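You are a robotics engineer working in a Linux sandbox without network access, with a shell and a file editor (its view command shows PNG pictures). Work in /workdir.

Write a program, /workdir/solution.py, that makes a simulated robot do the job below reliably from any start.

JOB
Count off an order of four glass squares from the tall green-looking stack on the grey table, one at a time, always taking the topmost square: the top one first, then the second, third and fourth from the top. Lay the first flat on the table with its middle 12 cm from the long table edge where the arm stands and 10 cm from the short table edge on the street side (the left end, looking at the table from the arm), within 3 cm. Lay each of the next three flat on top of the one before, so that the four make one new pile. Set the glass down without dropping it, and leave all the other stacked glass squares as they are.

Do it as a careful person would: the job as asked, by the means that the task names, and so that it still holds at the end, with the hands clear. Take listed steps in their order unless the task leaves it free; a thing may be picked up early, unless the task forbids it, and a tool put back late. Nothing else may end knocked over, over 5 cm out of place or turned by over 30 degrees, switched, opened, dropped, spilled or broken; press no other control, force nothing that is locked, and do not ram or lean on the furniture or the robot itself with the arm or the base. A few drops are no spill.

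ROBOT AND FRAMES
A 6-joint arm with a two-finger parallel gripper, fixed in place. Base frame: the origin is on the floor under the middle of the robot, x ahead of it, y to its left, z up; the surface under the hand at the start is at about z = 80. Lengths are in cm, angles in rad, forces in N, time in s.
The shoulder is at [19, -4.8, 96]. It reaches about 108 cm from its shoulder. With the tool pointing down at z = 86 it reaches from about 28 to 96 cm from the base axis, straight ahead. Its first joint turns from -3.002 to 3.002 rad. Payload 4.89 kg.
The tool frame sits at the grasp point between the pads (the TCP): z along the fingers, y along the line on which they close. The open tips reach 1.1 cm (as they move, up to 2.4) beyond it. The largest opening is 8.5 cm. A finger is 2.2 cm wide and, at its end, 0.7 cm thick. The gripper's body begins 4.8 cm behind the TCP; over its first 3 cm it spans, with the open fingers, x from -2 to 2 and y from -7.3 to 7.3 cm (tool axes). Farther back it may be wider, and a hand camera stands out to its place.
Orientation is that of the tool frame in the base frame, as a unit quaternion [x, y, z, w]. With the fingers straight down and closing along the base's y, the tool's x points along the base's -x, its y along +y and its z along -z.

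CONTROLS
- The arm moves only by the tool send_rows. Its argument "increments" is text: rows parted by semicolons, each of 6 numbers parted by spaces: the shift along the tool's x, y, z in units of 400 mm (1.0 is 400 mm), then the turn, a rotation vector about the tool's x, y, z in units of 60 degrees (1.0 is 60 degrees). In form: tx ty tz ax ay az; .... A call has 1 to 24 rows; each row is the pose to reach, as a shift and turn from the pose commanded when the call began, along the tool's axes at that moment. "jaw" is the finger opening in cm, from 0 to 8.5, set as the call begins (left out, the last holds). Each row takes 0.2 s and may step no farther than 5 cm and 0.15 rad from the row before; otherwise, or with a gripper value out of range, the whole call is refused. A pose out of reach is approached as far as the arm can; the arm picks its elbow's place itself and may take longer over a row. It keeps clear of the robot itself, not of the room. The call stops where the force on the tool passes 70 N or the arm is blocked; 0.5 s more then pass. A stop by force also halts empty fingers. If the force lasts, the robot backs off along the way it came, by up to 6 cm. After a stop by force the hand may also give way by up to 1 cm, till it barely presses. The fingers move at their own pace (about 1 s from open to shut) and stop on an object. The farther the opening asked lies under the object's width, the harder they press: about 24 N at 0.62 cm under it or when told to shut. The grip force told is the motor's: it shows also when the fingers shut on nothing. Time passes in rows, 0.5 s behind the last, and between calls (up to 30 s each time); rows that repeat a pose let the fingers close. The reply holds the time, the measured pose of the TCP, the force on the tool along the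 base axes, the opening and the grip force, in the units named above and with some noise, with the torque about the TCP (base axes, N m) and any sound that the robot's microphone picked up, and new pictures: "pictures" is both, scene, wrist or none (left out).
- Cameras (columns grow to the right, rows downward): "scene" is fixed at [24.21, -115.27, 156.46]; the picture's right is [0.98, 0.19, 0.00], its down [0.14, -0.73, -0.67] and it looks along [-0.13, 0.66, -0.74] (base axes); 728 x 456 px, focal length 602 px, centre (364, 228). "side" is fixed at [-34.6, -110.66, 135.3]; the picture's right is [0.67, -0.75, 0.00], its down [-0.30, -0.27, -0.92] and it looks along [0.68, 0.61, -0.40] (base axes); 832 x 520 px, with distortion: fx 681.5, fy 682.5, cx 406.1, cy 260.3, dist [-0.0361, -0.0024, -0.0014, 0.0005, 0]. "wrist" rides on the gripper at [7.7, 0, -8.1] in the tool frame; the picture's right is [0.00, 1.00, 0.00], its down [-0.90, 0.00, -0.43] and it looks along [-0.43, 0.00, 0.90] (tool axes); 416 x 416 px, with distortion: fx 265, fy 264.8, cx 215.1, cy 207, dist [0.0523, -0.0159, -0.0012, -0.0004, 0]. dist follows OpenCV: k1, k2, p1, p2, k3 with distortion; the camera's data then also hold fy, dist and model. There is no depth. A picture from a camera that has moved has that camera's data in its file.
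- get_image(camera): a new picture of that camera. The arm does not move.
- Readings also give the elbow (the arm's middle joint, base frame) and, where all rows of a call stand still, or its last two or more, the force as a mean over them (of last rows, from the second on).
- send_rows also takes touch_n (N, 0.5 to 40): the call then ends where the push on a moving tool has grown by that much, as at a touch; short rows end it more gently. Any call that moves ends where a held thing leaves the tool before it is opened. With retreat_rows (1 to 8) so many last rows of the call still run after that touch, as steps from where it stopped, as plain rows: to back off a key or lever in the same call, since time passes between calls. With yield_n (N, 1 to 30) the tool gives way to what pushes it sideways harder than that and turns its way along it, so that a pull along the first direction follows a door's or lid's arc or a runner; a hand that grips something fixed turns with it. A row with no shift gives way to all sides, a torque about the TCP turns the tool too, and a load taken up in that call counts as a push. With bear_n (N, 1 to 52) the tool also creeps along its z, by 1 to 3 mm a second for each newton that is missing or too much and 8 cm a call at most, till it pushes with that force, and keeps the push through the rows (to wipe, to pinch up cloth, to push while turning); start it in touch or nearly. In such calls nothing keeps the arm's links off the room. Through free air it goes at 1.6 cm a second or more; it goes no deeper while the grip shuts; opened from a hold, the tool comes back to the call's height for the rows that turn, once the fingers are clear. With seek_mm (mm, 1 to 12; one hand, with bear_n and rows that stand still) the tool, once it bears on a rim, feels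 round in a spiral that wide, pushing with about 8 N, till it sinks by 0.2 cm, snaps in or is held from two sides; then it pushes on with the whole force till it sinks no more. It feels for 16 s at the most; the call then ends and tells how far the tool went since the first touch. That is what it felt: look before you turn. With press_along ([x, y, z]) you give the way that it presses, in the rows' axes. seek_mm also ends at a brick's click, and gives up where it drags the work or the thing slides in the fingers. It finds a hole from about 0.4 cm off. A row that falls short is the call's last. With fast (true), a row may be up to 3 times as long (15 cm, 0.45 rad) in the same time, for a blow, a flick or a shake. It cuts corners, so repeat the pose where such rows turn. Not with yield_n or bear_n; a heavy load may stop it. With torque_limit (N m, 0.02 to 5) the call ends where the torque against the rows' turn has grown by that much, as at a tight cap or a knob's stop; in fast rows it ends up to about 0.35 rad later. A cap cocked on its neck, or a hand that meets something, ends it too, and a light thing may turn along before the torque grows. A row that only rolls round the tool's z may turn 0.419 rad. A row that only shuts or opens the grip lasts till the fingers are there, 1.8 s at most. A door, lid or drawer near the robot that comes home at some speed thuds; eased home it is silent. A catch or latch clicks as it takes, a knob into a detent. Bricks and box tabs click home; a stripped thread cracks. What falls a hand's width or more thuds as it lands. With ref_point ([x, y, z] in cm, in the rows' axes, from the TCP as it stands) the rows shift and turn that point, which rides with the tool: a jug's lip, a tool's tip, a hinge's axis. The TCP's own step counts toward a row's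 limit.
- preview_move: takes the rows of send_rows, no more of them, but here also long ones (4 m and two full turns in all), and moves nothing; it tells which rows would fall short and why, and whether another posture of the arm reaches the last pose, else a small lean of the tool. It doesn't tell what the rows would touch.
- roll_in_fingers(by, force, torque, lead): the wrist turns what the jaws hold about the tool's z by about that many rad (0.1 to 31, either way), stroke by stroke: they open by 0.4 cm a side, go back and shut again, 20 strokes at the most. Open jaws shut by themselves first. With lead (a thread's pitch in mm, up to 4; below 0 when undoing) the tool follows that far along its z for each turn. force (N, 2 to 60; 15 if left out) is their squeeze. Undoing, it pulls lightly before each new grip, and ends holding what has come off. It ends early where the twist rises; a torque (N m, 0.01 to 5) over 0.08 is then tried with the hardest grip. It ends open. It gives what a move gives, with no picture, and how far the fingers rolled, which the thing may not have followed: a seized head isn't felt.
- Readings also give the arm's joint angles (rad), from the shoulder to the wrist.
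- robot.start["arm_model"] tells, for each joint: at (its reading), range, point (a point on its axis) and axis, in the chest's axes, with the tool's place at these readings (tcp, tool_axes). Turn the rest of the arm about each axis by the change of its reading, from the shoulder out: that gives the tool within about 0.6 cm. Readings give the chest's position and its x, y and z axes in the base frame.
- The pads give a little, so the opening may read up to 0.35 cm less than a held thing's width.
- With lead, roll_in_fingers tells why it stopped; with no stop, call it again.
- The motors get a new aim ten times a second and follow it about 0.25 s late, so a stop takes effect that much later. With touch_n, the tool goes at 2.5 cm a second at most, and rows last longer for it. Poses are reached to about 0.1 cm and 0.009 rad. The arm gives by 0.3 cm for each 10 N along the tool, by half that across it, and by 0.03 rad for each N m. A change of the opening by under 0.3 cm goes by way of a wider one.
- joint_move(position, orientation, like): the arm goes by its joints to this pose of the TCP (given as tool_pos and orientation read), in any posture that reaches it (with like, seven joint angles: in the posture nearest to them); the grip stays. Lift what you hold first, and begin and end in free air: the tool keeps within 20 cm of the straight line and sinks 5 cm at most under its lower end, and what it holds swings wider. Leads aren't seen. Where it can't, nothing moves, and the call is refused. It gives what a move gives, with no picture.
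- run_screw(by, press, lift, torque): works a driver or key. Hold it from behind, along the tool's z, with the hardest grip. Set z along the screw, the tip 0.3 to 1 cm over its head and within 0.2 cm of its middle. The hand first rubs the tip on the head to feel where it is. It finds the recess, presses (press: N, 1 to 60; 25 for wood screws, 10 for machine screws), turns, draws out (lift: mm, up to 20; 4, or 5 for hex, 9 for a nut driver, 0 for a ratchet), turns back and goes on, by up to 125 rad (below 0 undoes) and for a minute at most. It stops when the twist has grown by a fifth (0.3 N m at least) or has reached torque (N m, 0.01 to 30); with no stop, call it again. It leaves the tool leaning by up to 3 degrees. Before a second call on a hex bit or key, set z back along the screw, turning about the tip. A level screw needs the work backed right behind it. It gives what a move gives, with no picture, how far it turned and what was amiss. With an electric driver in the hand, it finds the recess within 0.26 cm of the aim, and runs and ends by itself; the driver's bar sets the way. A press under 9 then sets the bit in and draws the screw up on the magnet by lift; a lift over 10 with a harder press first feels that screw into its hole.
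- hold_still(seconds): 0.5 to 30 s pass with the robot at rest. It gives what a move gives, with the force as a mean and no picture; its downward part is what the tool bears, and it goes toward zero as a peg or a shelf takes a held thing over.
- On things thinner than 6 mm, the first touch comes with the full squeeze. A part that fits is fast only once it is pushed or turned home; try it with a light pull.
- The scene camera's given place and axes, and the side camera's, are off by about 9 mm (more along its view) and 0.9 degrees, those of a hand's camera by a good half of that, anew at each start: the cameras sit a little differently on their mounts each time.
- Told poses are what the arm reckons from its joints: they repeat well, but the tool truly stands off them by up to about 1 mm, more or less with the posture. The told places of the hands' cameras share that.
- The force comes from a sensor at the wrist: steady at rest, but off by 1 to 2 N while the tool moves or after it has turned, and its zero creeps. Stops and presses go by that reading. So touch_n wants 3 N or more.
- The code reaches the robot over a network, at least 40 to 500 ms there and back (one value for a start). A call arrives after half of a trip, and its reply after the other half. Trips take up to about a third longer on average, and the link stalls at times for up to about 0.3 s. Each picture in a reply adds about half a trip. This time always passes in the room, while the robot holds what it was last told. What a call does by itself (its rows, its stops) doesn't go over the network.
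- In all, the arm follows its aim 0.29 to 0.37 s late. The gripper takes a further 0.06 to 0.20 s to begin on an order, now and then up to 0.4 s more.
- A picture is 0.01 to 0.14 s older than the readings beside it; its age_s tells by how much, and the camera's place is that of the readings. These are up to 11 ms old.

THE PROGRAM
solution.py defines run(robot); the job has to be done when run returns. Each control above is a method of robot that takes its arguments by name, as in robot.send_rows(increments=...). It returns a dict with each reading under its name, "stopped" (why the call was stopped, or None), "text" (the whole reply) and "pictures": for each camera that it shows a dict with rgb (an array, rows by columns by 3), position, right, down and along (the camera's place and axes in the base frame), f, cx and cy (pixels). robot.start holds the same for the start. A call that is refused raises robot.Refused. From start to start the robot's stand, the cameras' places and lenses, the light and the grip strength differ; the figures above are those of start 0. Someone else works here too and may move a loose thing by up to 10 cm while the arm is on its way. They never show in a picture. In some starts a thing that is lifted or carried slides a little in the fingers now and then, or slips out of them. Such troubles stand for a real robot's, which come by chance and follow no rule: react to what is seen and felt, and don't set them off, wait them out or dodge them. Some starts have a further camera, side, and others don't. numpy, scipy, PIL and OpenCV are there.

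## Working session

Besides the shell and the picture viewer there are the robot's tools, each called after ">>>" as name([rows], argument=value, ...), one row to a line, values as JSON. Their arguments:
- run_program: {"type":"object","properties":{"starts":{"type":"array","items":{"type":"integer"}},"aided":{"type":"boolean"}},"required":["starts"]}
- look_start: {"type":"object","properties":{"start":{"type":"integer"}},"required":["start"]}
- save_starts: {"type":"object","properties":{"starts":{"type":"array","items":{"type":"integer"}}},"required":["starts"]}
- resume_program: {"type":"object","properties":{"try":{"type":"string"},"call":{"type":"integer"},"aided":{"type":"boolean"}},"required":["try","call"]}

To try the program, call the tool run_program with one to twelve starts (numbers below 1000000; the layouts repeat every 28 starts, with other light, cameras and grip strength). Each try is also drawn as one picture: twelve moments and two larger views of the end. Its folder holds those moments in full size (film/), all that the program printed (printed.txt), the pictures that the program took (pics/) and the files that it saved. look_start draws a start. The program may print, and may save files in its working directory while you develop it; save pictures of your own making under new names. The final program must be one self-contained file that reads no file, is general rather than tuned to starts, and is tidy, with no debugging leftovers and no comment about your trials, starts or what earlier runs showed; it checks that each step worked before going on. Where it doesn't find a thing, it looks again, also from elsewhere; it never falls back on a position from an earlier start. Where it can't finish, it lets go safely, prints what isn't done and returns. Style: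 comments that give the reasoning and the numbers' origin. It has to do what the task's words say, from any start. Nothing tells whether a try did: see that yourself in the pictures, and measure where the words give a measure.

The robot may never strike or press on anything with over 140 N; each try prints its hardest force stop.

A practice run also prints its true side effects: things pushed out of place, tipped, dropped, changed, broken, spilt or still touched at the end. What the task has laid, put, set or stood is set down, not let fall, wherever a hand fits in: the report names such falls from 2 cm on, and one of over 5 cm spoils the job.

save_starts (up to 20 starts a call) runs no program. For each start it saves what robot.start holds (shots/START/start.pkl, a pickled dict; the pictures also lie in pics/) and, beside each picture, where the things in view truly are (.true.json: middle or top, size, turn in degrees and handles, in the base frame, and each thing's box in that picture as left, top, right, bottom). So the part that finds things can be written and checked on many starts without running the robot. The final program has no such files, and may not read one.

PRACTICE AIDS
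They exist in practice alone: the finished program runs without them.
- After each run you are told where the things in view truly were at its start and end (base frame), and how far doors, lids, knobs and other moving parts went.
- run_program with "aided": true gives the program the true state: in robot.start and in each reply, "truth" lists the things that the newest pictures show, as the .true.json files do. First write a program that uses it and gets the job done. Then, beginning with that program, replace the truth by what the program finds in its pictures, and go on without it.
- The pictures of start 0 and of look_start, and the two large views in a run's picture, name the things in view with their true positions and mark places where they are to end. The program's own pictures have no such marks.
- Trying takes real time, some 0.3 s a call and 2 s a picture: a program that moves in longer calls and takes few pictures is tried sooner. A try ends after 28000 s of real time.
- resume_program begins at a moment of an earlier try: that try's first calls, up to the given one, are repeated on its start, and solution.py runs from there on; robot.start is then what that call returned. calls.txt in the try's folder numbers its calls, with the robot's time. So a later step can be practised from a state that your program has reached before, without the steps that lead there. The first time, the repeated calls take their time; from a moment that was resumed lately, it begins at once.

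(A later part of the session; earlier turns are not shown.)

>>> run_program(starts=[1,3,4,5,8,11], aided=true)

```text
start 1: the program ran to its end; ended at 285 s after 109 calls; force stops 0; side effects: none; picture: runs/005_start1/film.png
truly, at the start (base frame, cm): top square of the stack middle [26.5, -87.5, 97.3], turned -179.0 degrees; cutting table street corner top [26.0, -61.0, 80.0], turned 180.0 degrees; stacked glass square middle [26.5, -87.7, 96.8], turned -180.0 degrees; stacked glass square middle [26.6, -87.4, 96.3], turned -180.0 degrees; stacked glass square middle [26.6, -87.4, 95.8], turned 180.0 degrees
truly, at the end (base frame, cm): top square of the stack middle [29.0, -57.6, 80.2], turned -180.0 degrees; cutting table street corner top [26.0, -61.0, 80.0], turned 180.0 degrees; stacked glass square middle [29.0, -57.2, 80.7], turned -180.0 degrees; stacked glass square middle [29.1, -56.8, 81.2], turned 180.0 degrees; stacked glass square middle [29.0, -56.5, 81.7], turned -180.0 degrees; stacked glass square middle [26.3, -86.9, 95.4], turned -179.0 degrees; stacked glass square middle [26.4, -87.0, 94.9], turned -179.0 degrees; stacked glass square middle [26.4, -87.0, 94.4], turned -179.0 degrees; stacked glass square middle [26.4, -86.8, 93.9], turned -179.0 degrees; stacked glass square middle [26.4, -86.9, 93.4], turned -179.0 degrees; tenth square from the top of the stack middle [26.4, -87.0, 92.9], turned -179.0 degrees; stacked glass square middle [26.3, -86.8, 92.4], turned -179.0 degrees; stacked glass square middle [26.4, -86.8, 91.9], turned -178.0 degrees; stacked glass square middle [26.5, -86.9, 91.4], turned 180.0 degrees; stacked glass square middle [26.3, -86.9, 90.9], turned -180.0 degrees; stacked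 glass square middle [26.5, -86.7, 90.5], turned -179.0 degrees
 204.1 [29.0, -52.16, 84.68] pitch 42.0 F [0.2, 0.8, -1.2] M [-0.11, 0.03, 0.0] w 4.0 1.0 
== draw t 209.9 [29.0, -48.68, 84.72] pitch 42.0 F [0.5, 0.2, -0.1] M [-0.03, 0.05, -0.05] w 4.0 0.0 
       [29.1, -56.8, 81.2] 180 0 | [29.0, -57.2, 80.7] -180 0 | [29.0, -57.6, 80.2] -180 0
== top t 220.1 [28.55, -84.34, 105.54] pitch 64.6 F [-0.6, 1.0, -1.4] M [-0.21, 0.01, 0.12] w 8.51 0.1 
       [26.5, -87.2, 95.9] 180 0 | [26.3, -87.1, 95.4] -179 0 | [26.4, -87.2, 94.9] -179 0 | [26.4, -87.2, 94.4] -179 0
== touch t 230.1 [26.47, -89.78, 98.37] pitch 65.2 F [-0.1, -0.1, 0.9] M [0.0, -0.03, 0.01] w 0.0 22.5 stopped in row 22: the force on the tool changed by as much as was asked; the commanded pose now lies on the row's line, as far along as the tool got
   tip z 95.98863280180502
== behind t 235.9 [26.54, -93.08, 98.15] pitch 64.8 F [-0.4, -0.3, -0.5] M [0.0, -0.04, 0.02] w 0.0 22.8 
== pulled t 237.3 [26.49, -89.3, 98.32] pitch 64.8 F [-0.5, -2.0, 2.8] M [-0.02, -0.12, 0.01] w 0.0 22.7 
       [26.3, -84.3, 95.8] -180 0 | [26.3, -87.0, 95.3] -179 0 | [26.4, -87.0, 94.9] -179 0
       [26.3, -84.3, 95.9] -180 0 | [26.3, -86.9, 95.4] -179 0 | [26.4, -87.0, 94.9] -179 0
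== shut t 251.9 [26.35, -78.79, 96.96] pitch 5.1 F [-0.1, 0.1, 0.0] M [0.08, 0.01, 0.02] w 0.48 26.8 
== lift t 253.7 [26.33, -78.74, 100.02] pitch 4.6 F [-0.1, -0.2, -1.7] M [0.04, 0.01, -0.01] w 0.48 26.5 
       [26.3, -84.4, 99.6] -179 5 | [26.3, -86.9, 95.4] -179 0 | [26.4, -87.0, 94.9] -179 0
== carry t 257.7 [29.04, -52.01, 98.08] pitch 22.0 F [-0.7, 0.6, -1.6] M [0.03, -0.04, 0.08] w 0.48 26.8 
== held t 259.9 [28.95, -51.98, 93.03] pitch 50.0 F [-0.1, -0.7, -2.0] M [0.11, 0.01, 0.02] w 0.48 26.2 
       [29.0, -55.6, 88.7] -180 50 | [29.1, -56.8, 81.2] 180 0 | [29.0, -57.2, 80.7] -180 0
== low t 262.3 [29.0, -51.33, 86.62] pitch 22.2 F [0.0, 0.0, -1.9] M [0.02, 0.0, 0.0] w 0.48 26.8 
       [29.0, -56.6, 84.5] -179 22
== down t 266.6 [29.01, -51.38, 85.81] pitch 22.2 F [-0.3, -0.9, -0.4] M [0.06, -0.04, 0.03] w 0.48 26.8 stopped in row 16: the force on the tool changed by as much as was asked; the commanded pose now lies on the row's line, as far along as the tool got
== ramp t 271.2 [28.93, -51.86, 85.11] pitch 42.0 F [-0.1, 0.2, -0.6] M [0.0, 0.01, 0.03] w 4.0 0.1 
== draw t 277.0 [28.97, -48.43, 85.18] pitch 42.0 F [-1.1, -0.1, -0.1] M [0.02, -0.08, 0.1] w 4.0 0.0 
       [29.0, -56.5, 81.7] -180 0 | [29.1, -56.8, 81.2] 180 0 | [29.0, -57.2, 80.7] -180 0 | [29.0, -57.6, 80.2] -180 0

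start 3: the program ran to its end; ended at 288 s after 109 calls; force stops 0; side effects: none; picture: runs/005_start3/film.png
truly, at the start (base frame, cm): top square of the stack middle [26.6, -77.5, 97.3], turned -179.0 degrees; cutting table street corner top [26.0, -51.0, 80.0], turned 180.0 degrees; stacked glass square middle [26.5, -77.7, 96.8], turned -180.0 degrees; stacked glass square middle [26.7, -77.4, 96.3], turned -180.0 degrees; stacked glass square middle [26.6, -77.4, 95.8], turned 180.0 degrees
truly, at the end (base frame, cm): top square of the stack middle [29.0, -47.2, 80.2], turned 180.0 degrees; cutting table street corner top [26.0, -51.0, 80.0], turned 180.0 degrees; stacked glass square middle [29.0, -47.2, 80.7], turned -180.0 degrees; stacked glass square middle [29.0, -46.7, 81.2], turned -180.0 degrees; stacked glass square middle [29.0, -46.5, 81.7], turned 180.0 degrees; stacked glass square middle [26.3, -76.9, 95.4], turned -179.0 degrees; stacked glass square middle [26.4, -77.0, 94.9], turned -179.0 degrees; stacked glass square middle [26.4, -77.0, 94.4], turned -179.0 degrees; stacked glass square middle [26.4, -76.8, 93.9], turned -179.0 degrees; stacked glass square middle [26.4, -76.9, 93.4], turned -179.0 degrees; tenth square from the top of the stack middle [26.4, -77.0, 92.9], turned -179.0 degrees; stacked glass square middle [26.3, -76.8, 92.4], turned -179.0 degrees; stacked glass square middle [26.4, -76.8, 91.9], turned -178.0 degrees; stacked glass square middle [26.5, -76.9, 91.4], turned 180.0 degrees; stacked glass square middle [26.3, -76.9, 90.9], turned -180.0 degrees; stacked glass square middle [26.5, -76.7, 90.5], turned -179.0 degrees
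  [29.0, -46.9, 84.2] -180 24
== down t 199.9 [29.04, -41.64, 86.39] pitch 23.4 F [0.1, 0.2, -1.3] M [0.1, 0.02, -0.01] w 0.47 27.6 
== ramp t 206.0 [28.99, -42.13, 84.67] pitch 41.6 F [-0.2, -0.2, -0.9] M [0.04, -0.02, 0.0] w 4.0 0.4 
== draw t 211.9 [29.02, -38.66, 84.69] pitch 42.1 F [-0.1, -0.6, -0.6] M [0.03, -0.06, -0.01] w 4.0 0.0 
       [29.0, -46.7, 81.2] -180 0 | [29.0, -47.2, 80.7] -180 0 | [29.0, -47.2, 80.2] 180 0
== top t 222.6 [28.52, -74.54, 105.64] pitch 64.8 F [0.3, -1.7, 1.2] M [0.29, -0.05, -0.02] w 8.53 0.0 
       [26.5, -77.1, 95.9] 180 0 | [26.3, -77.1, 95.4] -179 0 | [26.4, -77.1, 94.9] -179 0 | [26.4, -77.1, 94.4] -179 0
== touch t 232.2 [26.54, -79.74, 98.46] pitch 64.9 F [0.0, 0.1, 1.4] M [-0.01, 0.02, -0.02] w 0.0 24.1 stopped in row 18: the force on the tool changed by as much as was asked; the commanded pose now lies on the row's line, as far along as the tool got
   tip z 96.08007602508827
== behind t 238.6 [26.42, -83.01, 98.17] pitch 65.0 F [0.1, 0.0, -0.2] M [0.0, -0.01, -0.01] w 0.0 24.5 
== pulled t 240.1 [26.51, -79.21, 98.2] pitch 64.9 F [0.2, -1.3, 1.8] M [0.02, -0.02, -0.04] w 0.0 24.8 
       [26.5, -74.1, 95.9] -180 0 | [26.3, -76.9, 95.4] -179 0 | [26.4, -77.0, 94.9] -179 0
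       [26.5, -74.1, 95.9] -180 0 | [26.3, -76.9, 95.4] -179 0 | [26.4, -77.0, 94.9] -179 0
== shut t 255.5 [26.57, -68.55, 96.99] pitch 5.1 F [0.1, 0.1, -0.2] M [0.03, -0.01, -0.05] w 0.47 27.9 
== lift t 257.4 [26.54, -68.45, 100.0] pitch 4.9 F [0.1, -0.1, -1.9] M [0.02, -0.05, -0.07] w 0.47 28.0 
       [26.5, -74.2, 99.5] -180 5 | [26.3, -76.9, 95.4] -179 0 | [26.4, -77.0, 94.9] -179 0
== carry t 261.5 [28.89, -42.1, 97.88] pitch 21.9 F [0.0, -0.6, -1.8] M [0.07, -0.04, -0.01] w 0.47 27.6 
== held t 263.8 [29.02, -42.0, 93.08] pitch 49.8 F [-0.5, -0.6, -1.6] M [0.11, -0.11, 0.04] w 0.47 27.0 
       [29.0, -45.7, 88.7] -180 50 | [29.0, -46.7, 81.2] -180 0 | [29.0, -47.2, 80.7] -180 0
== low t 266.4 [29.04, -41.34, 86.69] pitch 22.7 F [-0.1, -0.3, -1.2] M [0.15, -0.01, 0.01] w 0.47 28.0 
       [29.0, -46.6, 84.5] -180 23
== down t 268.7 [29.04, -41.34, 86.7] pitch 22.7 F [0.0, 0.0, -1.3] M [0.1, 0.0, 0.0] w 0.47 27.8 
== ramp t 274.5 [28.99, -41.85, 85.09] pitch 42.0 F [0.0, -0.4, -1.1] M [0.01, -0.07, 0.02] w 4.0 0.2 
== draw t 280.4 [28.99, -38.39, 85.08] pitch 42.0 F [0.1, -0.4, -0.3] M [0.02, -0.05, -0.01] w 4.0 0.2 
       [29.0, -46.5, 81.7] 180 0 | [29.0, -46.7, 81.2] -180 0 | [29.0, -47.2, 80.7] -180 0 | [29.0, -47.2, 80.2] 180 0

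start 4: the program ran to its end; ended at 242 s after 109 calls; force stops 0; side effects: none; picture: runs/005_start4/film.png
truly, at the start (base frame, cm): top square of the stack middle [26.6, -82.5, 97.3], turned -179.0 degrees; cutting table street corner top [26.0, -56.0, 80.0], turned 180.0 degrees; stacked glass square middle [26.5, -82.7, 96.8], turned -180.0 degrees; stacked glass square middle [26.7, -82.4, 96.3], turned -180.0 degrees; stacked glass square middle [26.6, -82.4, 95.8], turned 180.0 degrees
truly, at the end (base frame, cm): top square of the stack middle [29.0, -52.1, 80.2], turned -179.0 degrees; cutting table street corner top [26.0, -56.0, 80.0], turned 180.0 degrees; stacked glass square middle [29.1, -51.9, 80.7], turned -180.0 degrees; stacked glass square middle [29.0, -51.5, 81.2], turned -180.0 degrees; stacked glass square middle [29.0, -51.3, 81.7], turned 180.0 degrees; stacked glass square middle [26.3, -81.9, 95.4], turned -179.0 degrees; stacked glass square middle [26.4, -81.9, 94.9], turned -179.0 degrees; stacked glass square middle [26.5, -82.0, 94.4], turned -179.0 degrees; stacked glass square middle [26.4, -81.8, 93.9], turned -179.0 degrees; stacked glass square middle [26.5, -81.9, 93.4], turned -179.0 degrees; tenth square from the top of the stack middle [26.5, -82.0, 92.9], turned -179.0 degrees; stacked glass square middle [26.4, -81.8, 92.4], turned -179.0 degrees; stacked glass square middle [26.5, -81.8, 91.9], turned -178.0 degrees; stacked glass square middle [26.5, -81.8, 91.4], turned 180.0 degrees; stacked glass square middle [26.4, -81.9, 90.9], turned -180.0 degrees; stacked glass square middle [26.6, -81.7, 90.5], turned -179.0 degrees
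[29.0, -51.9, 84.1] -179 22
== down t 167.4 [29.02, -46.61, 85.99] pitch 21.9 F [0.3, -0.1, -1.5] M [0.08, 0.03, -0.02] w 0.47 34.4 
== ramp t 172.2 [29.0, -47.19, 84.63] pitch 42.0 F [-0.2, 0.0, -0.7] M [-0.01, -0.01, 0.04] w 4.0 0.3 
== draw t 177.8 [29.05, -43.69, 84.67] pitch 42.4 F [-0.1, -0.8, -0.7] M [-0.02, -0.01, 0.0] w 4.0 0.0 
       [29.0, -51.5, 81.2] -180 0 | [29.1, -51.9, 80.7] -180 0 | [29.0, -52.1, 80.2] -179 0
== top t 186.9 [28.48, -79.44, 105.76] pitch 64.4 F [0.0, -0.2, -4.6] M [-0.19, 0.19, -0.02] w 8.53 0.1 
       [26.5, -82.1, 95.9] 180 0 | [26.4, -82.0, 95.4] -179 0 | [26.5, -82.1, 94.9] -179 0 | [26.5, -82.1, 94.4] -179 0
== touch t 195.2 [26.47, -84.76, 98.5] pitch 65.2 F [0.0, -0.7, 1.2] M [0.09, 0.0, 0.0] w 0.0 29.4 stopped in row 18: the force on the tool changed by as much as was asked; the commanded pose now lies on the row's line, as far along as the tool got
   tip z 96.11862272122275
== behind t 199.9 [26.52, -88.01, 98.28] pitch 64.7 F [0.4, -0.1, 0.3] M [0.03, 0.05, -0.03] w 0.0 30.2 
== pulled t 201.0 [26.43, -84.23, 98.21] pitch 64.9 F [0.0, -2.1, 2.5] M [0.08, -0.03, 0.0] w 0.0 30.0 
       [26.5, -79.1, 95.8] 180 0 | [26.4, -81.9, 95.4] -179 0 | [26.4, -81.9, 94.9] -179 0
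       [26.5, -79.1, 95.9] 180 0 | [26.3, -81.9, 95.4] -179 0 | [26.4, -81.9, 94.9] -179 0
== shut t 213.5 [26.5, -73.51, 96.97] pitch 4.9 F [-0.8, 0.1, 0.2] M [0.07, -0.01, 0.09] w 0.47 34.8 
== lift t 215.1 [26.51, -73.55, 100.0] pitch 5.1 F [-0.7, -0.3, -1.8] M [0.01, 0.0, 0.08] w 0.47 34.5 
       [26.6, -79.2, 99.4] -180 5 | [26.3, -81.9, 95.4] -179 0 | [26.4, -81.9, 94.9] -179 0
== carry t 218.6 [29.08, -47.02, 97.91] pitch 21.9 F [-0.6, -0.8, -1.7] M [0.06, -0.05, 0.08] w 0.47 34.2 
== held t 220.6 [29.04, -46.93, 93.05] pitch 50.1 F [-0.3, -0.1, -1.8] M [-0.03, -0.05, 0.06] w 0.47 35.4 
       [29.1, -50.6, 88.6] 180 50 | [29.0, -51.5, 81.2] -180 0 | [29.1, -51.9, 80.7] -180 0
== low t 222.5 [28.98, -46.42, 86.66] pitch 21.9 F [-0.6, -0.8, -0.8] M [0.18, -0.04, 0.07] w 0.47 34.9 
       [29.0, -51.7, 84.5] -180 22
== down t 226.1 [28.97, -46.44, 86.08] pitch 21.9 F [0.3, 0.7, -1.8] M [-0.02, 0.03, -0.02] w 0.47 34.9 
== ramp t 230.6 [29.01, -46.85, 85.15] pitch 42.0 F [-0.3, 0.4, -1.6] M [-0.15, -0.01, 0.05] w 4.0 0.7 
== draw t 236.1 [29.06, -43.35, 85.17] pitch 42.0 F [0.3, -0.5, -0.9] M [-0.07, 0.03, -0.02] w 4.0 0.1 
       [29.0, -51.3, 81.7] 180 0 | [29.0, -51.5, 81.2] -180 0 | [29.1, -51.9, 80.7] -180 0 | [29.0, -52.1, 80.2] -179 0

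start 5: the program crashed; ended at 10 s after 9 calls; force stops 0; side effects: none; picture: runs/005_start5/film.png
truly, at the start (base frame, cm): top square of the stack middle [21.5, -82.5, 97.3], turned -179.0 degrees; cutting table street corner top [21.0, -56.0, 80.0], turned 180.0 degrees; stacked glass square middle [21.5, -82.7, 96.8], turned -180.0 degrees; stacked glass square middle [21.6, -82.4, 96.3], turned -180.0 degrees; stacked glass square middle [21.6, -82.4, 95.8], turned 180.0 degrees; fourth square of the single glass strip middle [-45.2, -77.9, 80.2], turned 179.0 degrees; third square of the single glass strip middle [-45.1, -67.0, 80.2], turned 179.0 degrees; fifth square of the single glass strip middle [-45.4, -88.8, 80.2], turned 179.0 degrees; second square of the single glass strip middle [-44.9, -56.1, 80.2], turned 179.0 degrees
truly, at the end (base frame, cm): top square of the stack middle [21.5, -82.5, 97.3], turned -179.0 degrees; cutting table street corner top [21.0, -56.0, 80.0], turned 180.0 degrees; stacked glass square middle [21.5, -82.7, 96.8], turned -180.0 degrees; stacked glass square middle [21.6, -82.4, 96.3], turned -180.0 degrees; stacked glass square middle [21.6, -82.4, 95.8], turned 180.0 degrees; fourth square of the single glass strip middle [-45.2, -77.9, 80.2], turned 179.0 degrees; third square of the single glass strip middle [-45.1, -67.0, 80.2], turned 179.0 degrees; fifth square of the single glass strip middle [-45.4, -88.8, 80.2], turned 179.0 degrees; second square of the single glass strip middle [-44.9, -56.1, 80.2], turned 179.0 degrees
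, 16.0], 'yaw': 180.0}, {'name': 'stacked glass square', 'centre': [21.5, -82.7, 96.8], 'size': [10.9, 10.9, 0.5], 'yaw': -180.0, 'tilt': 1, 'foot_top_z': [96.5, 97.1]}, {'name': 'stacked glass square', 'centre': [21.6, -82.4, 96.3], 'size': [10.9, 10.9, 0.5], 'yaw': -180.0, 'tilt': 1, 'foot_top_z': [96.0, 96.6]}, {'name': 'stacked glass square', 'centre': [21.6, -82.4, 95.8], 'size': [10.9, 10.9, 0.5], 'yaw': 180.0, 'tilt': 1, 'foot_top_z': [95.5, 96.1]}, {'name': 'fourth square of the single glass strip', 'centre': [-45.2, -77.9, 80.2], 'size': [10.9, 10.9, 0.5], 'yaw': 179.0, 'tilt': 0, 'foot_top_z': [80.0, 80.5]}, {'name': 'third square of the single glass strip', 'centre': [-45.1, -67.0, 80.2], 'size': [10.9, 10.9, 0.5], 'yaw': 179.0, 'tilt': 0, 'foot_top_z': [80.0, 80.5]}, {'name': 'fifth square of the single glass strip', 'centre': [-45.4, -88.8, 80.2], 'size': [10.9, 10.9, 0.5], 'yaw': 179.0, 'tilt': 0, 'foot_top_z': [80.0, 80.5]}, {'name': 'second square of the single glass strip', 'centre': [-44.9, -56.1, 80.2], 'size': [10.9, 10.9, 0.5], 'yaw': 179.0, 'tilt': 0, 'foot_top_z': [80.0, 80.5]}], 'pictures': {}}
== top SHORT t 6.2 [-23.35, -73.5, 113.13] pitch 90.0 F [-0.2, -0.3, -0.5] M [0.06, -0.05, 0.0] w 8.53 0.1 
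== top t 6.2 [-23.35, -73.5, 113.13] pitch 90.0 F [-0.2, -0.3, -0.5] M [0.06, -0.05, 0.0] w 8.53 0.1 
       [21.5, -82.5, 97.3] -179 1 | [21.5, -82.7, 96.8] -180 1 | [21.6, -82.4, 96.3] -180 1 | [21.6, -82.4, 95.8] 180 1
Traceback (most recent call last):
  File "solution.py", line 34, in run
    try: main(a,robot)
         ~~~~^^^^^^^^^
  File "solution.py", line 63, in main
    a.move(c+[0,-3,.8]-tip,R,step=1,hold=1)
    ~~~~~~^^^^^^^^^^^^^^^^^^^^^^^^^^^^^^^^^
  File "solution.py", line 22, in move
    r=s.send(P[i:i+24],**k)
  File "solution.py", line 14, in send
    return s.take(s.robot.send_rows(increments=';'.join(' '.join('%.6f'%v for v in r) for r in rows),**k))
                  ~~~~~~~~~~~~~~~~~^^^^^^^^^^^^^^^^^^^^^^^^^^^^^^^^^^^^^^^^^^^^^^^^^^^^^^^^^^^^^^^^^^^^^^
Refused: row 1 steps farther than a row can; nothing moved

start 8: the program ran to its end; ended at 266 s after 109 calls; force stops 0; side effects: none; picture: runs/005_start8/film.png
truly, at the start (base frame, cm): top square of the stack middle [26.6, -77.5, 97.3], turned -179.0 degrees; cutting table street corner top [26.0, -51.0, 80.0], turned 180.0 degrees; stacked glass square middle [26.5, -77.7, 96.8], turned -180.0 degrees; stacked glass square middle [26.7, -77.4, 96.3], turned -180.0 degrees; stacked glass square middle [26.6, -77.4, 95.8], turned 180.0 degrees
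truly, at the end (base frame, cm): top square of the stack middle [28.9, -47.0, 80.2], turned 180.0 degrees; cutting table street corner top [26.0, -51.0, 80.0], turned 180.0 degrees; stacked glass square middle [29.0, -46.8, 80.7], turned 180.0 degrees; stacked glass square middle [29.0, -46.5, 81.2], turned 180.0 degrees; stacked glass square middle [29.0, -46.3, 81.7], turned -179.0 degrees; stacked glass square middle [26.2, -76.8, 95.4], turned -179.0 degrees; stacked glass square middle [26.3, -76.9, 94.9], turned -179.0 degrees; stacked glass square middle [26.4, -76.9, 94.4], turned -179.0 degrees; stacked glass square middle [26.4, -76.7, 93.9], turned -179.0 degrees; stacked glass square middle [26.4, -76.8, 93.4], turned -179.0 degrees; tenth square from the top of the stack middle [26.4, -76.9, 92.9], turned -179.0 degrees; stacked glass square middle [26.3, -76.7, 92.4], turned -179.0 degrees; stacked glass square middle [26.4, -76.8, 91.9], turned -178.0 degrees; stacked glass square middle [26.5, -76.8, 91.4], turned 179.0 degrees; stacked glass square middle [26.3, -76.8, 90.9], turned -180.0 degrees; stacked glass square middle [26.5, -76.7, 90.5], turned -179.0 degrees
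      [29.0, -46.9, 84.2] -180 24
== down t 184.4 [28.99, -41.72, 86.37] pitch 23.4 F [0.2, -0.4, -1.5] M [0.08, 0.01, -0.02] w 0.47 32.7 
== ramp t 190.0 [29.06, -42.2, 84.64] pitch 42.0 F [-0.6, -1.7, -0.6] M [0.17, -0.06, 0.08] w 4.0 0.2 
== draw t 195.8 [29.06, -38.65, 84.69] pitch 42.0 F [-0.6, -2.0, -0.5] M [0.13, -0.06, 0.06] w 4.0 0.0 
       [29.0, -46.5, 81.2] 180 0 | [29.0, -46.8, 80.7] 180 0 | [28.9, -47.0, 80.2] 180 0
== top t 205.6 [28.47, -74.42, 105.7] pitch 64.7 F [-0.8, -1.4, 1.2] M [0.21, -0.21, 0.02] w 8.53 0.1 
       [26.4, -77.1, 95.9] 180 0 | [26.3, -77.0, 95.4] -179 0 | [26.3, -77.1, 94.9] -179 0 | [26.4, -77.1, 94.4] -179 0
== touch t 215.1 [26.37, -79.73, 98.43] pitch 65.2 F [0.2, -0.6, 1.6] M [0.07, 0.02, -0.01] w 0.0 22.7 stopped in row 20: the force on the tool changed by as much as was asked; the commanded pose now lies on the row's line, as far along as the tool got
   tip z 96.04862403885068
== behind t 220.7 [26.4, -83.02, 98.12] pitch 65.3 F [0.2, -0.3, 0.3] M [0.05, 0.05, -0.01] w 0.0 23.0 
== pulled t 222.0 [26.39, -79.19, 98.34] pitch 64.5 F [-0.3, -2.2, 3.4] M [0.03, 0.02, 0.02] w 0.0 22.5 
       [26.4, -74.2, 95.8] -179 0 | [26.2, -76.9, 95.3] -179 0 | [26.3, -76.9, 94.8] -179 0
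       [26.4, -74.1, 95.9] -179 0 | [26.3, -76.8, 95.4] -179 0 | [26.3, -76.9, 94.9] -179 0
== shut t 236.1 [26.4, -68.52, 96.97] pitch 5.1 F [0.1, -0.2, -0.1] M [0.1, 0.01, -0.02] w 0.47 32.9 
== lift t 237.8 [26.35, -68.53, 99.98] pitch 4.9 F [0.3, 0.4, -1.9] M [0.03, -0.02, -0.05] w 0.47 32.7 
       [26.4, -74.3, 99.5] -179 5 | [26.2, -76.8, 95.4] -179 0 | [26.3, -76.9, 94.9] -179 0
== carry t 241.7 [29.05, -42.0, 98.02] pitch 21.7 F [-0.4, -1.6, -1.5] M [0.17, -0.03, 0.05] w 0.47 33.3 
== held t 243.8 [29.0, -42.02, 92.97] pitch 50.1 F [-1.0, -4.6, -1.4] M [0.56, -0.1, 0.08] w 0.47 33.0 
       [29.0, -45.7, 88.6] -180 50 | [29.0, -46.5, 81.2] 180 0 | [29.0, -46.8, 80.7] 180 0
== low t 246.1 [29.06, -41.31, 86.78] pitch 22.6 F [-0.5, -1.4, -1.5] M [0.14, -0.03, 0.07] w 0.47 32.5 
       [29.1, -46.6, 84.6] -179 23
== down t 248.2 [29.07, -41.31, 86.79] pitch 22.6 F [-0.2, -0.2, -1.3] M [0.11, -0.02, 0.02] w 0.47 32.7 
== ramp t 253.7 [29.06, -41.86, 85.14] pitch 41.8 F [0.0, -1.8, -0.9] M [0.15, 0.01, -0.01] w 4.0 0.0 
== draw t 259.4 [29.03, -38.36, 85.1] pitch 41.9 F [0.0, -2.1, -0.6] M [0.14, -0.01, -0.03] w 4.0 0.0 
       [29.0, -46.3, 81.7] -179 0 | [29.0, -46.5, 81.2] 180 0 | [29.0, -46.8, 80.7] 180 0 | [28.9, -47.0, 80.2] 180 0

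start 11: the program crashed; ended at 9 s after 9 calls; force stops 0; side effects: none; picture: runs/005_start11/film.png
truly, at the start (base frame, cm): top square of the stack middle [26.5, -87.5, 97.3], turned -179.0 degrees; cutting table street corner top [26.0, -61.0, 80.0], turned 180.0 degrees; stacked glass square middle [26.5, -87.7, 96.8], turned -180.0 degrees; stacked glass square middle [26.6, -87.4, 96.3], turned -180.0 degrees; stacked glass square middle [26.6, -87.4, 95.8], turned 180.0 degrees; third square of the single glass strip middle [-40.1, -72.0, 80.2], turned 179.0 degrees; fourth square of the single glass strip middle [-40.2, -82.9, 80.2], turned 179.0 degrees; second square of the single glass strip middle [-39.9, -61.1, 80.2], turned 179.0 degrees; fifth square of the single glass strip middle [-40.4, -93.8, 80.2], turned 179.0 degrees; first square of the single glass strip middle [-39.8, -50.2, 80.2], turned 179.0 degrees
truly, at the end (base frame, cm): top square of the stack middle [26.5, -87.5, 97.3], turned -179.0 degrees; cutting table street corner top [26.0, -61.0, 80.0], turned 180.0 degrees; stacked glass square middle [26.5, -87.7, 96.8], turned -180.0 degrees; stacked glass square middle [26.6, -87.4, 96.3], turned -180.0 degrees; stacked glass square middle [26.6, -87.4, 95.8], turned 180.0 degrees; third square of the single glass strip middle [-40.1, -72.0, 80.2], turned 179.0 degrees; fourth square of the single glass strip middle [-40.2, -82.9, 80.2], turned 179.0 degrees; second square of the single glass strip middle [-39.9, -61.1, 80.2], turned 179.0 degrees; fifth square of the single glass strip middle [-40.4, -93.8, 80.2], turned 179.0 degrees; first square of the single glass strip middle [-39.8, -50.2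, 80.2], turned 179.0 degrees
97.1]}, {'name': 'stacked glass square', 'centre': [26.6, -87.4, 96.3], 'size': [10.9, 10.9, 0.5], 'yaw': -180.0, 'tilt': 1, 'foot_top_z': [96.0, 96.6]}, {'name': 'stacked glass square', 'centre': [26.6, -87.4, 95.8], 'size': [10.9, 10.9, 0.5], 'yaw': 180.0, 'tilt': 1, 'foot_top_z': [95.5, 96.1]}, {'name': 'third square of the single glass strip', 'centre': [-40.1, -72.0, 80.2], 'size': [10.9, 10.9, 0.5], 'yaw': 179.0, 'tilt': 0, 'foot_top_z': [80.0, 80.5]}, {'name': 'fourth square of the single glass strip', 'centre': [-40.2, -82.9, 80.2], 'size': [10.9, 10.9, 0.5], 'yaw': 179.0, 'tilt': 0, 'foot_top_z': [80.0, 80.5]}, {'name': 'second square of the single glass strip', 'centre': [-39.9, -61.1, 80.2], 'size': [10.9, 10.9, 0.5], 'yaw': 179.0, 'tilt': 0, 'foot_top_z': [80.0, 80.5]}, {'name': 'fifth square of the single glass strip', 'centre': [-40.4, -93.8, 80.2], 'size': [10.9, 10.9, 0.5], 'yaw': 179.0, 'tilt': 0, 'foot_top_z': [80.0, 80.5]}, {'name': 'first square of the single glass strip', 'centre': [-39.8, -50.2, 80.2], 'size': [10.9, 10.9, 0.5], 'yaw': 179.0, 'tilt': 0, 'foot_top_z': [80.0, 80.5]}], 'pictures': {}}
== top SHORT t 5.8 [-27.36, -72.41, 113.11] pitch 90.0 F [0.1, 0.2, 0.1] M [-0.02, 0.02, 0.03] w 8.53 0.0 
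== top t 5.8 [-27.36, -72.41, 113.11] pitch 90.0 F [0.1, 0.2, 0.1] M [-0.02, 0.02, 0.03] w 8.53 0.0 
       [26.5, -87.5, 97.3] -179 1 | [26.5, -87.7, 96.8] -180 1 | [26.6, -87.4, 96.3] -180 1 | [26.6, -87.4, 95.8] 180 1
Traceback (most recent call last):
  File "solution.py", line 34, in run
    try: main(a,robot)
         ~~~~^^^^^^^^^
  File "solution.py", line 63, in main
    a.move(c+[0,-3,.8]-tip,R,step=1,hold=1)
    ~~~~~~^^^^^^^^^^^^^^^^^^^^^^^^^^^^^^^^^
  File "solution.py", line 22, in move
    r=s.send(P[i:i+24],**k)
  File "solution.py", line 14, in send
    return s.take(s.robot.send_rows(increments=';'.join(' '.join('%.6f'%v for v in r) for r in rows),**k))
                  ~~~~~~~~~~~~~~~~~^^^^^^^^^^^^^^^^^^^^^^^^^^^^^^^^^^^^^^^^^^^^^^^^^^^^^^^^^^^^^^^^^^^^^^
Refused: row 1 steps farther than a row can; nothing moved
```

```bash
cd /workdir; head -12 runs/005_start5/printed.txt | cut -c1-200 | head -4; python3 - <<'E'
import pickle
L=pickle.load(open('runs/005_start5/log.pkl','rb'))
print(L[0]['joint angles']);print(L[1]['text']); print([k for k in L[1]])
L=pickle.load(open('runs/005_start3/log.pkl','rb'))
for i,r in enumerate(L):
    if r.get('tag')=='low': print(r['text'][-420:],r['tool_pos'],r['joint angles']);break
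E
grep -h "^{" runs/005_start4/printed.txt | cut -c1-500; grep -h mount runs/005*/printed.txt; for s in 1 3 4 8; do echo S$s; grep -E -A1 "^== (top|touch|behind|pulled)" runs/005_start$s/printed.txt | grep -v -e '^--' -e 'tip z' | sed -E 's/ M \[.*//; s/ t [0-9.]+//; s/pitch [0-9.]+//' | grep -v '== top' | cut -d'|' -f1,2 | tr -s ' \n' ' ' | sed 's/== touch/\n touch/g'; echo; done
```

```text
mount [ 7.66998466 -0.01533998 -8.15      ] [-4.2979914e-01  8.5959914e-04  9.0300000e-01] 265.0
== o0 SHORT t 1.0 [-23.36, -73.5, 113.13] pitch 90.0 F [0.0, -0.5, -0.1] M [0.07, -0.01, 0.0] w 8.53 0.0 
== o1 SHORT t 2.2 [-23.35, -73.5, 113.14] pitch 90.0 F [0.0, -0.3, -0.5] M [0.04, -0.02, 0.0] w 8.53 0.1 
== o2 SHORT t 3.6 [-23.36, -73.5, 113.14] pitch 90.0 F [-0.3, 0.0, -0.1] M [0.01, -0.06, 0.0] w 8.53 0.0 
[-2.124, 0.833, 0.0, 0.408, 1.241, 1.571, -2.124]
time_s: 1.0
tool_pos: [-23.36, -73.5, 113.13]
orientation: [0.001, 1.0, 0.0, 0.0]
contact_force: [0.0, -0.5, -0.1]
moment: [0.07, -0.01, 0.0]
grip_width: 8.53
finger_force: 0.0
joint angles: [-2.121, 0.806, 0.0, 0.454, 1.262, 1.571, -2.121]
elbow: [-9.5, -26.49, 125.4]
out of reach, approached as far as the arm can: row 1 (row 1: the arm would meet the robot's body; short by 3.2 cm and 0.035 rad)
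joints allow a turn about the tool's z of: [5.061, -0.873]
chest position: [0.02, -0.0, 95.99]
chest axes: [[1.0, 0.0, 0.0], [0.0, 1.0, 0.0], [0.0, 0.0, 1.0]]
['stopped', 'text', 'time_s', 'tool_pos', 'orientation', 'contact_force', 'moment', 'grip_width', 'finger_force', 'joint angles', 'elbow', 'out of reach, approached as far as the arm can', "joints allow a turn about the tool's z of", 'chest position', 'chest axes', 'truth', 'pictures', 'tag']
8]
grip_width: 0.47
finger_force: 27.8
joint angles: [-1.175, 0.81, 0.0, 2.529, 4.454, 1.932, -1.401]
elbow: [18.49, -28.1, 125.29]
out of reach, approached as far as the arm can: row 6 (row 6: the arm would meet the robot's body; short by 0.7 cm and 0.052 rad)
joints allow a turn about the tool's z of: [4.363, -1.571]
chest position: [0.01, -0.01, 96.0]
chest axes: [[1.0, 0.0, 0.0], [0.0, 1.0, 0.0], [0.0, 0.0, 1.0]] [28.95, -42.25, 85.86] [-1.175, 0.81, 0.0, 2.529, 4.454, 1.932, -1.401]
{'stopped': None, 'text': 'would fall short: row 2 (row 2: joint 3 at its end (1 is at the shoulder); short by 59.4 cm and 0.0 rad; no clear posture reaches the last pose from here)', 'would fall short': 'row 2 (row 2: joint 3 at its end (1 is at the shoulder); short by 59.4 cm and 0.0 rad; no clear posture reaches the last pose from here)', 'truth': [{'name': 'top square of the stack', 'centre': [26.6, -82.5, 97.3], 'size': [10.9, 10.9, 0.5], 'yaw': -179.0, 'tilt': 1, 'foot_top_z': [97.0, 97.6]
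mount [ 7.71998456 -0.01543998 -8.19      ] [-4.30601539e-01 -3.38798461e-04  9.02500000e-01] 265.0
mount [ 7.60996478 -0.02521996 -8.05      ] [-4.2990114e-01 -1.4019886e-04  9.0290000e-01] 265.0
mount [ 7.7  -0.03 -8.17] [-0.4304 -0.001   0.9026] 265.0
mount [ 7.64634472 -0.01       -8.16472366] [-4.30505941e-01 -4.00000000e-04  9.02540794e-01] 265.0
mount [ 7.66998466 -0.01533998 -8.15      ] [-4.2979914e-01  8.5959914e-04  9.0300000e-01] 265.0
mount [ 7.6436247   0.02       -8.19530362] [-4.29294540e-01  5.00000000e-04  9.03160395e-01] 265.0
S1
 [26.5, -87.5, 97.3] -179 1 | [26.5, -87.7, 96.8] -180 1 
 touch [26.53, -90.13, 99.78] F [-0.2, 0.2, 1.1] == behind [26.47, -93.35, 99.42] F [0.0, -0.5, 0.0] == pulled [26.48, -89.63, 99.57] F [0.1, -0.5, 0.5] [26.5, -84.1, 97.3] -179 1 | [26.4, -87.6, 96.8] -180 1 [26.4, -87.6, 96.8] -180 1 | [26.6, -87.4, 96.3] -180 1 
 touch [26.4, -90.42, 99.34] F [0.0, -0.5, 1.8] == behind [26.41, -93.67, 98.93] F [0.2, 0.2, 0.3] == pulled [26.36, -89.77, 99.1] F [0.0, -0.3, 0.3] [26.4, -84.6, 96.8] 180 0 | [26.6, -87.2, 96.4] -180 0 [26.5, -87.2, 96.4] -180 0 | [26.5, -87.3, 95.9] 180 0 
 touch [26.48, -89.84, 98.84] F [-0.3, 0.5, 1.3] == behind [26.45, -93.12, 98.35] F [-0.3, 0.4, 0.3] == pulled [26.55, -89.35, 98.57] F [-1.0, 0.2, 2.2] [26.6, -83.7, 96.4] -180 0 | [26.5, -87.2, 95.8] 180 0 [26.5, -87.2, 95.9] 180 0 | [26.3, -87.1, 95.4] -179 0 
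 touch [26.47, -89.78, 98.37] F [-0.1, -0.1, 0.9] == behind [26.54, -93.08, 98.15] F [-0.4, -0.3, -0.5] == pulled [26.49, -89.3, 98.32] F [-0.5, -2.0, 2.8] [26.3, -84.3, 95.8] -180 0 | [26.3, -87.0, 95.3] -179 0 
S3
 [26.6, -77.5, 97.3] -179 1 | [26.5, -77.7, 96.8] -180 1 
 touch [26.6, -80.15, 99.87] F [-0.1, 0.1, 1.3] == behind [26.63, -83.33, 99.55] F [0.1, 0.2, -0.1] == pulled [26.56, -79.7, 99.63] F [0.4, -0.5, 0.8] [26.5, -74.3, 97.3] -179 1 | [26.5, -77.6, 96.8] -180 1 [26.4, -77.6, 96.8] -180 1 | [26.6, -77.3, 96.3] -180 1 
 touch [26.39, -80.43, 99.41] F [-0.1, -0.3, 1.4] == behind [26.4, -83.63, 99.01] F [0.2, -0.3, -0.3] == pulled [26.37, -79.84, 99.16] F [0.4, -0.2, 0.0] [26.4, -74.6, 96.8] 180 0 | [26.6, -77.2, 96.3] -180 0 [26.6, -77.3, 96.4] -180 0 | [26.5, -77.3, 95.9] 180 0 
 touch [26.57, -79.96, 98.93] F [-0.2, 0.1, 1.3] == behind [26.53, -83.24, 98.5] F [0.2, -0.2, 0.0] == pulled [26.64, -79.41, 98.77] F [0.1, -1.2, 2.3] [26.6, -74.4, 96.3] -179 0 | [26.5, -77.2, 95.8] 180 0 [26.5, -77.1, 95.9] 180 0 | [26.3, -77.1, 95.4] -179 0 
 touch [26.54, -79.74, 98.46] F [0.0, 0.1, 1.4] == behind [26.42, -83.01, 98.17] F [0.1, 0.0, -0.2] == pulled [26.51, -79.21, 98.2] F [0.2, -1.3, 1.8] [26.5, -74.1, 95.9] -180 0 | [26.3, -76.9, 95.4] -179 0 
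S4
 [26.6, -82.5, 97.3] -179 1 | [26.5, -82.7, 96.8] -180 1 
 touch [26.59, -85.16, 99.91] F [-1.0, 0.0, 1.2] == behind [26.53, -88.48, 99.57] F [-0.3, 0.1, -0.1] == pulled [26.62, -84.59, 99.63] F [-0.5, -1.1, 0.6] [26.6, -78.9, 97.3] -179 1 | [26.5, -82.5, 96.8] -180 1 [26.5, -82.6, 96.8] -180 1 | [26.6, -82.3, 96.3] -180 1 
 touch [26.55, -85.42, 99.47] F [-0.2, -0.1, 1.2] == behind [26.48, -88.7, 99.12] F [0.1, 0.5, 0.2] == pulled [26.51, -84.84, 99.37] F [-0.1, -1.2, 2.6] [26.5, -79.7, 96.8] 180 0 | [26.6, -82.2, 96.3] -180 0 [26.6, -82.2, 96.4] -180 0 | [26.6, -82.2, 95.9] 180 0 
 touch [26.6, -84.79, 98.96] F [-0.4, 0.7, 0.5] == behind [26.63, -88.16, 98.57] F [0.1, -0.3, -0.5] == pulled [26.63, -84.32, 98.72] F [0.1, -1.1, 0.8] [26.6, -78.7, 96.3] -179 0 | [26.5, -82.0, 95.8] 180 0 [26.5, -82.1, 95.9] 180 0 | [26.4, -82.0, 95.4] -179 0 
 touch [26.47, -84.76, 98.5] F [0.0, -0.7, 1.2] == behind [26.52, -88.01, 98.28] F [0.4, -0.1, 0.3] == pulled [26.43, -84.23, 98.21] F [0.0, -2.1, 2.5] [26.5, -79.1, 95.8] 180 0 | [26.4, -81.9, 95.4] -179 0 
S8
 [26.6, -77.5, 97.3] -179 1 | [26.5, -77.7, 96.8] -180 1 
 touch [26.56, -80.15, 99.86] F [-0.4, 0.1, 0.8] == behind [26.57, -83.4, 99.55] F [0.3, -0.3, -0.4] == pulled [26.62, -79.6, 99.59] F [0.6, -1.4, 2.0] [26.6, -74.5, 97.3] -180 0 | [26.4, -77.5, 96.8] -180 0 [26.4, -77.6, 96.8] -180 1 | [26.6, -77.3, 96.3] -180 1 
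 touch [26.36, -80.36, 99.4] F [-0.2, -0.1, 0.8] == behind [26.41, -83.66, 99.08] F [0.3, 0.0, 0.3] == pulled [26.41, -79.81, 99.13] F [-0.1, -0.1, -0.5] [26.4, -74.6, 96.8] 180 0 | [26.5, -77.1, 96.3] -180 0 [26.5, -77.2, 96.4] -180 0 | [26.5, -77.2, 95.9] 180 0 
 touch [26.53, -79.87, 98.93] F [-0.3, 0.3, 1.2] == behind [26.47, -83.07, 98.52] F [0.0, 0.3, -0.3] == pulled [26.45, -79.37, 98.65] F [0.6, -0.5, 1.6] [26.5, -73.7, 96.3] -180 0 | [26.5, -77.1, 95.9] 180 0 [26.4, -77.1, 95.9] 180 0 | [26.3, -77.0, 95.4] -179 0 
 touch [26.37, -79.73, 98.43] F [0.2, -0.6, 1.6] == behind [26.4, -83.02, 98.12] F [0.2, -0.3, 0.3] == pulled [26.39, -79.19, 98.34] F [-0.3, -2.2, 3.4] [26.4, -74.2, 95.8] -179 0 | [26.2, -76.9, 95.3] -179 0 
```

```bash
cd /workdir; python3 - <<'E'
import pickle,numpy as np
from PIL import Image
from scipy.spatial.transform import Rotation as Ro
np.set_printoptions(precision=2,suppress=True)
m=Image.new('RGB',(312*5,312*4))
for row,s in enumerate((1,3,4,8)):
    L=pickle.load(open(f'runs/005_start{s}/log.pkl','rb'))
    o=[]
    for r in L:
        if r.get('tag') in('lift','low'):
            R=Ro.from_quat(r['orientation']).as_matrix()
            c=min((R.T@(np.array(t['centre'])-r['tool_pos']) for t in r['truth'] if 'centre' in t),key=lambda v:abs(v[1])+.1*abs(v[2]-5.6))
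            o.append(str(c[[0,2]]))
    print(s,' '.join(o))
    for j,t in enumerate(('o0','o1','o3','top','out')):
        r=[r for r in L if r.get('tag')==t][0]
        m.paste(Image.fromarray(r['pictures']['wrist']['rgb']).resize((312,312)),(j*312,row*312))
m.save('m.png')
E
```

```text
1 [0.03 5.77] [-0.01  5.77] [-0.03  5.71] [0.05 5.66] [-0.01  5.78] [-0.03  5.77] [0.07 5.68] [0.   5.68]
3 [0.04 5.78] [0.04 5.76] [0.02 5.79] [-0.06  5.76] [0.05 5.69] [0.03 5.73] [0.04 5.77] [0.07 5.7 ]
4 [-0.07  5.71] [-0.08  5.71] [-0.05  5.81] [0.01 5.86] [-0.01  5.65] [0.03 5.72] [-0.06  5.68] [-0.01  5.7 ]
8 [-0.02  5.69] [0.06 5.63] [0.01 5.6 ] [0.03 5.69] [-0.05  5.72] [0.01 5.64] [-0.01  5.79] [-0.05  5.72]
```

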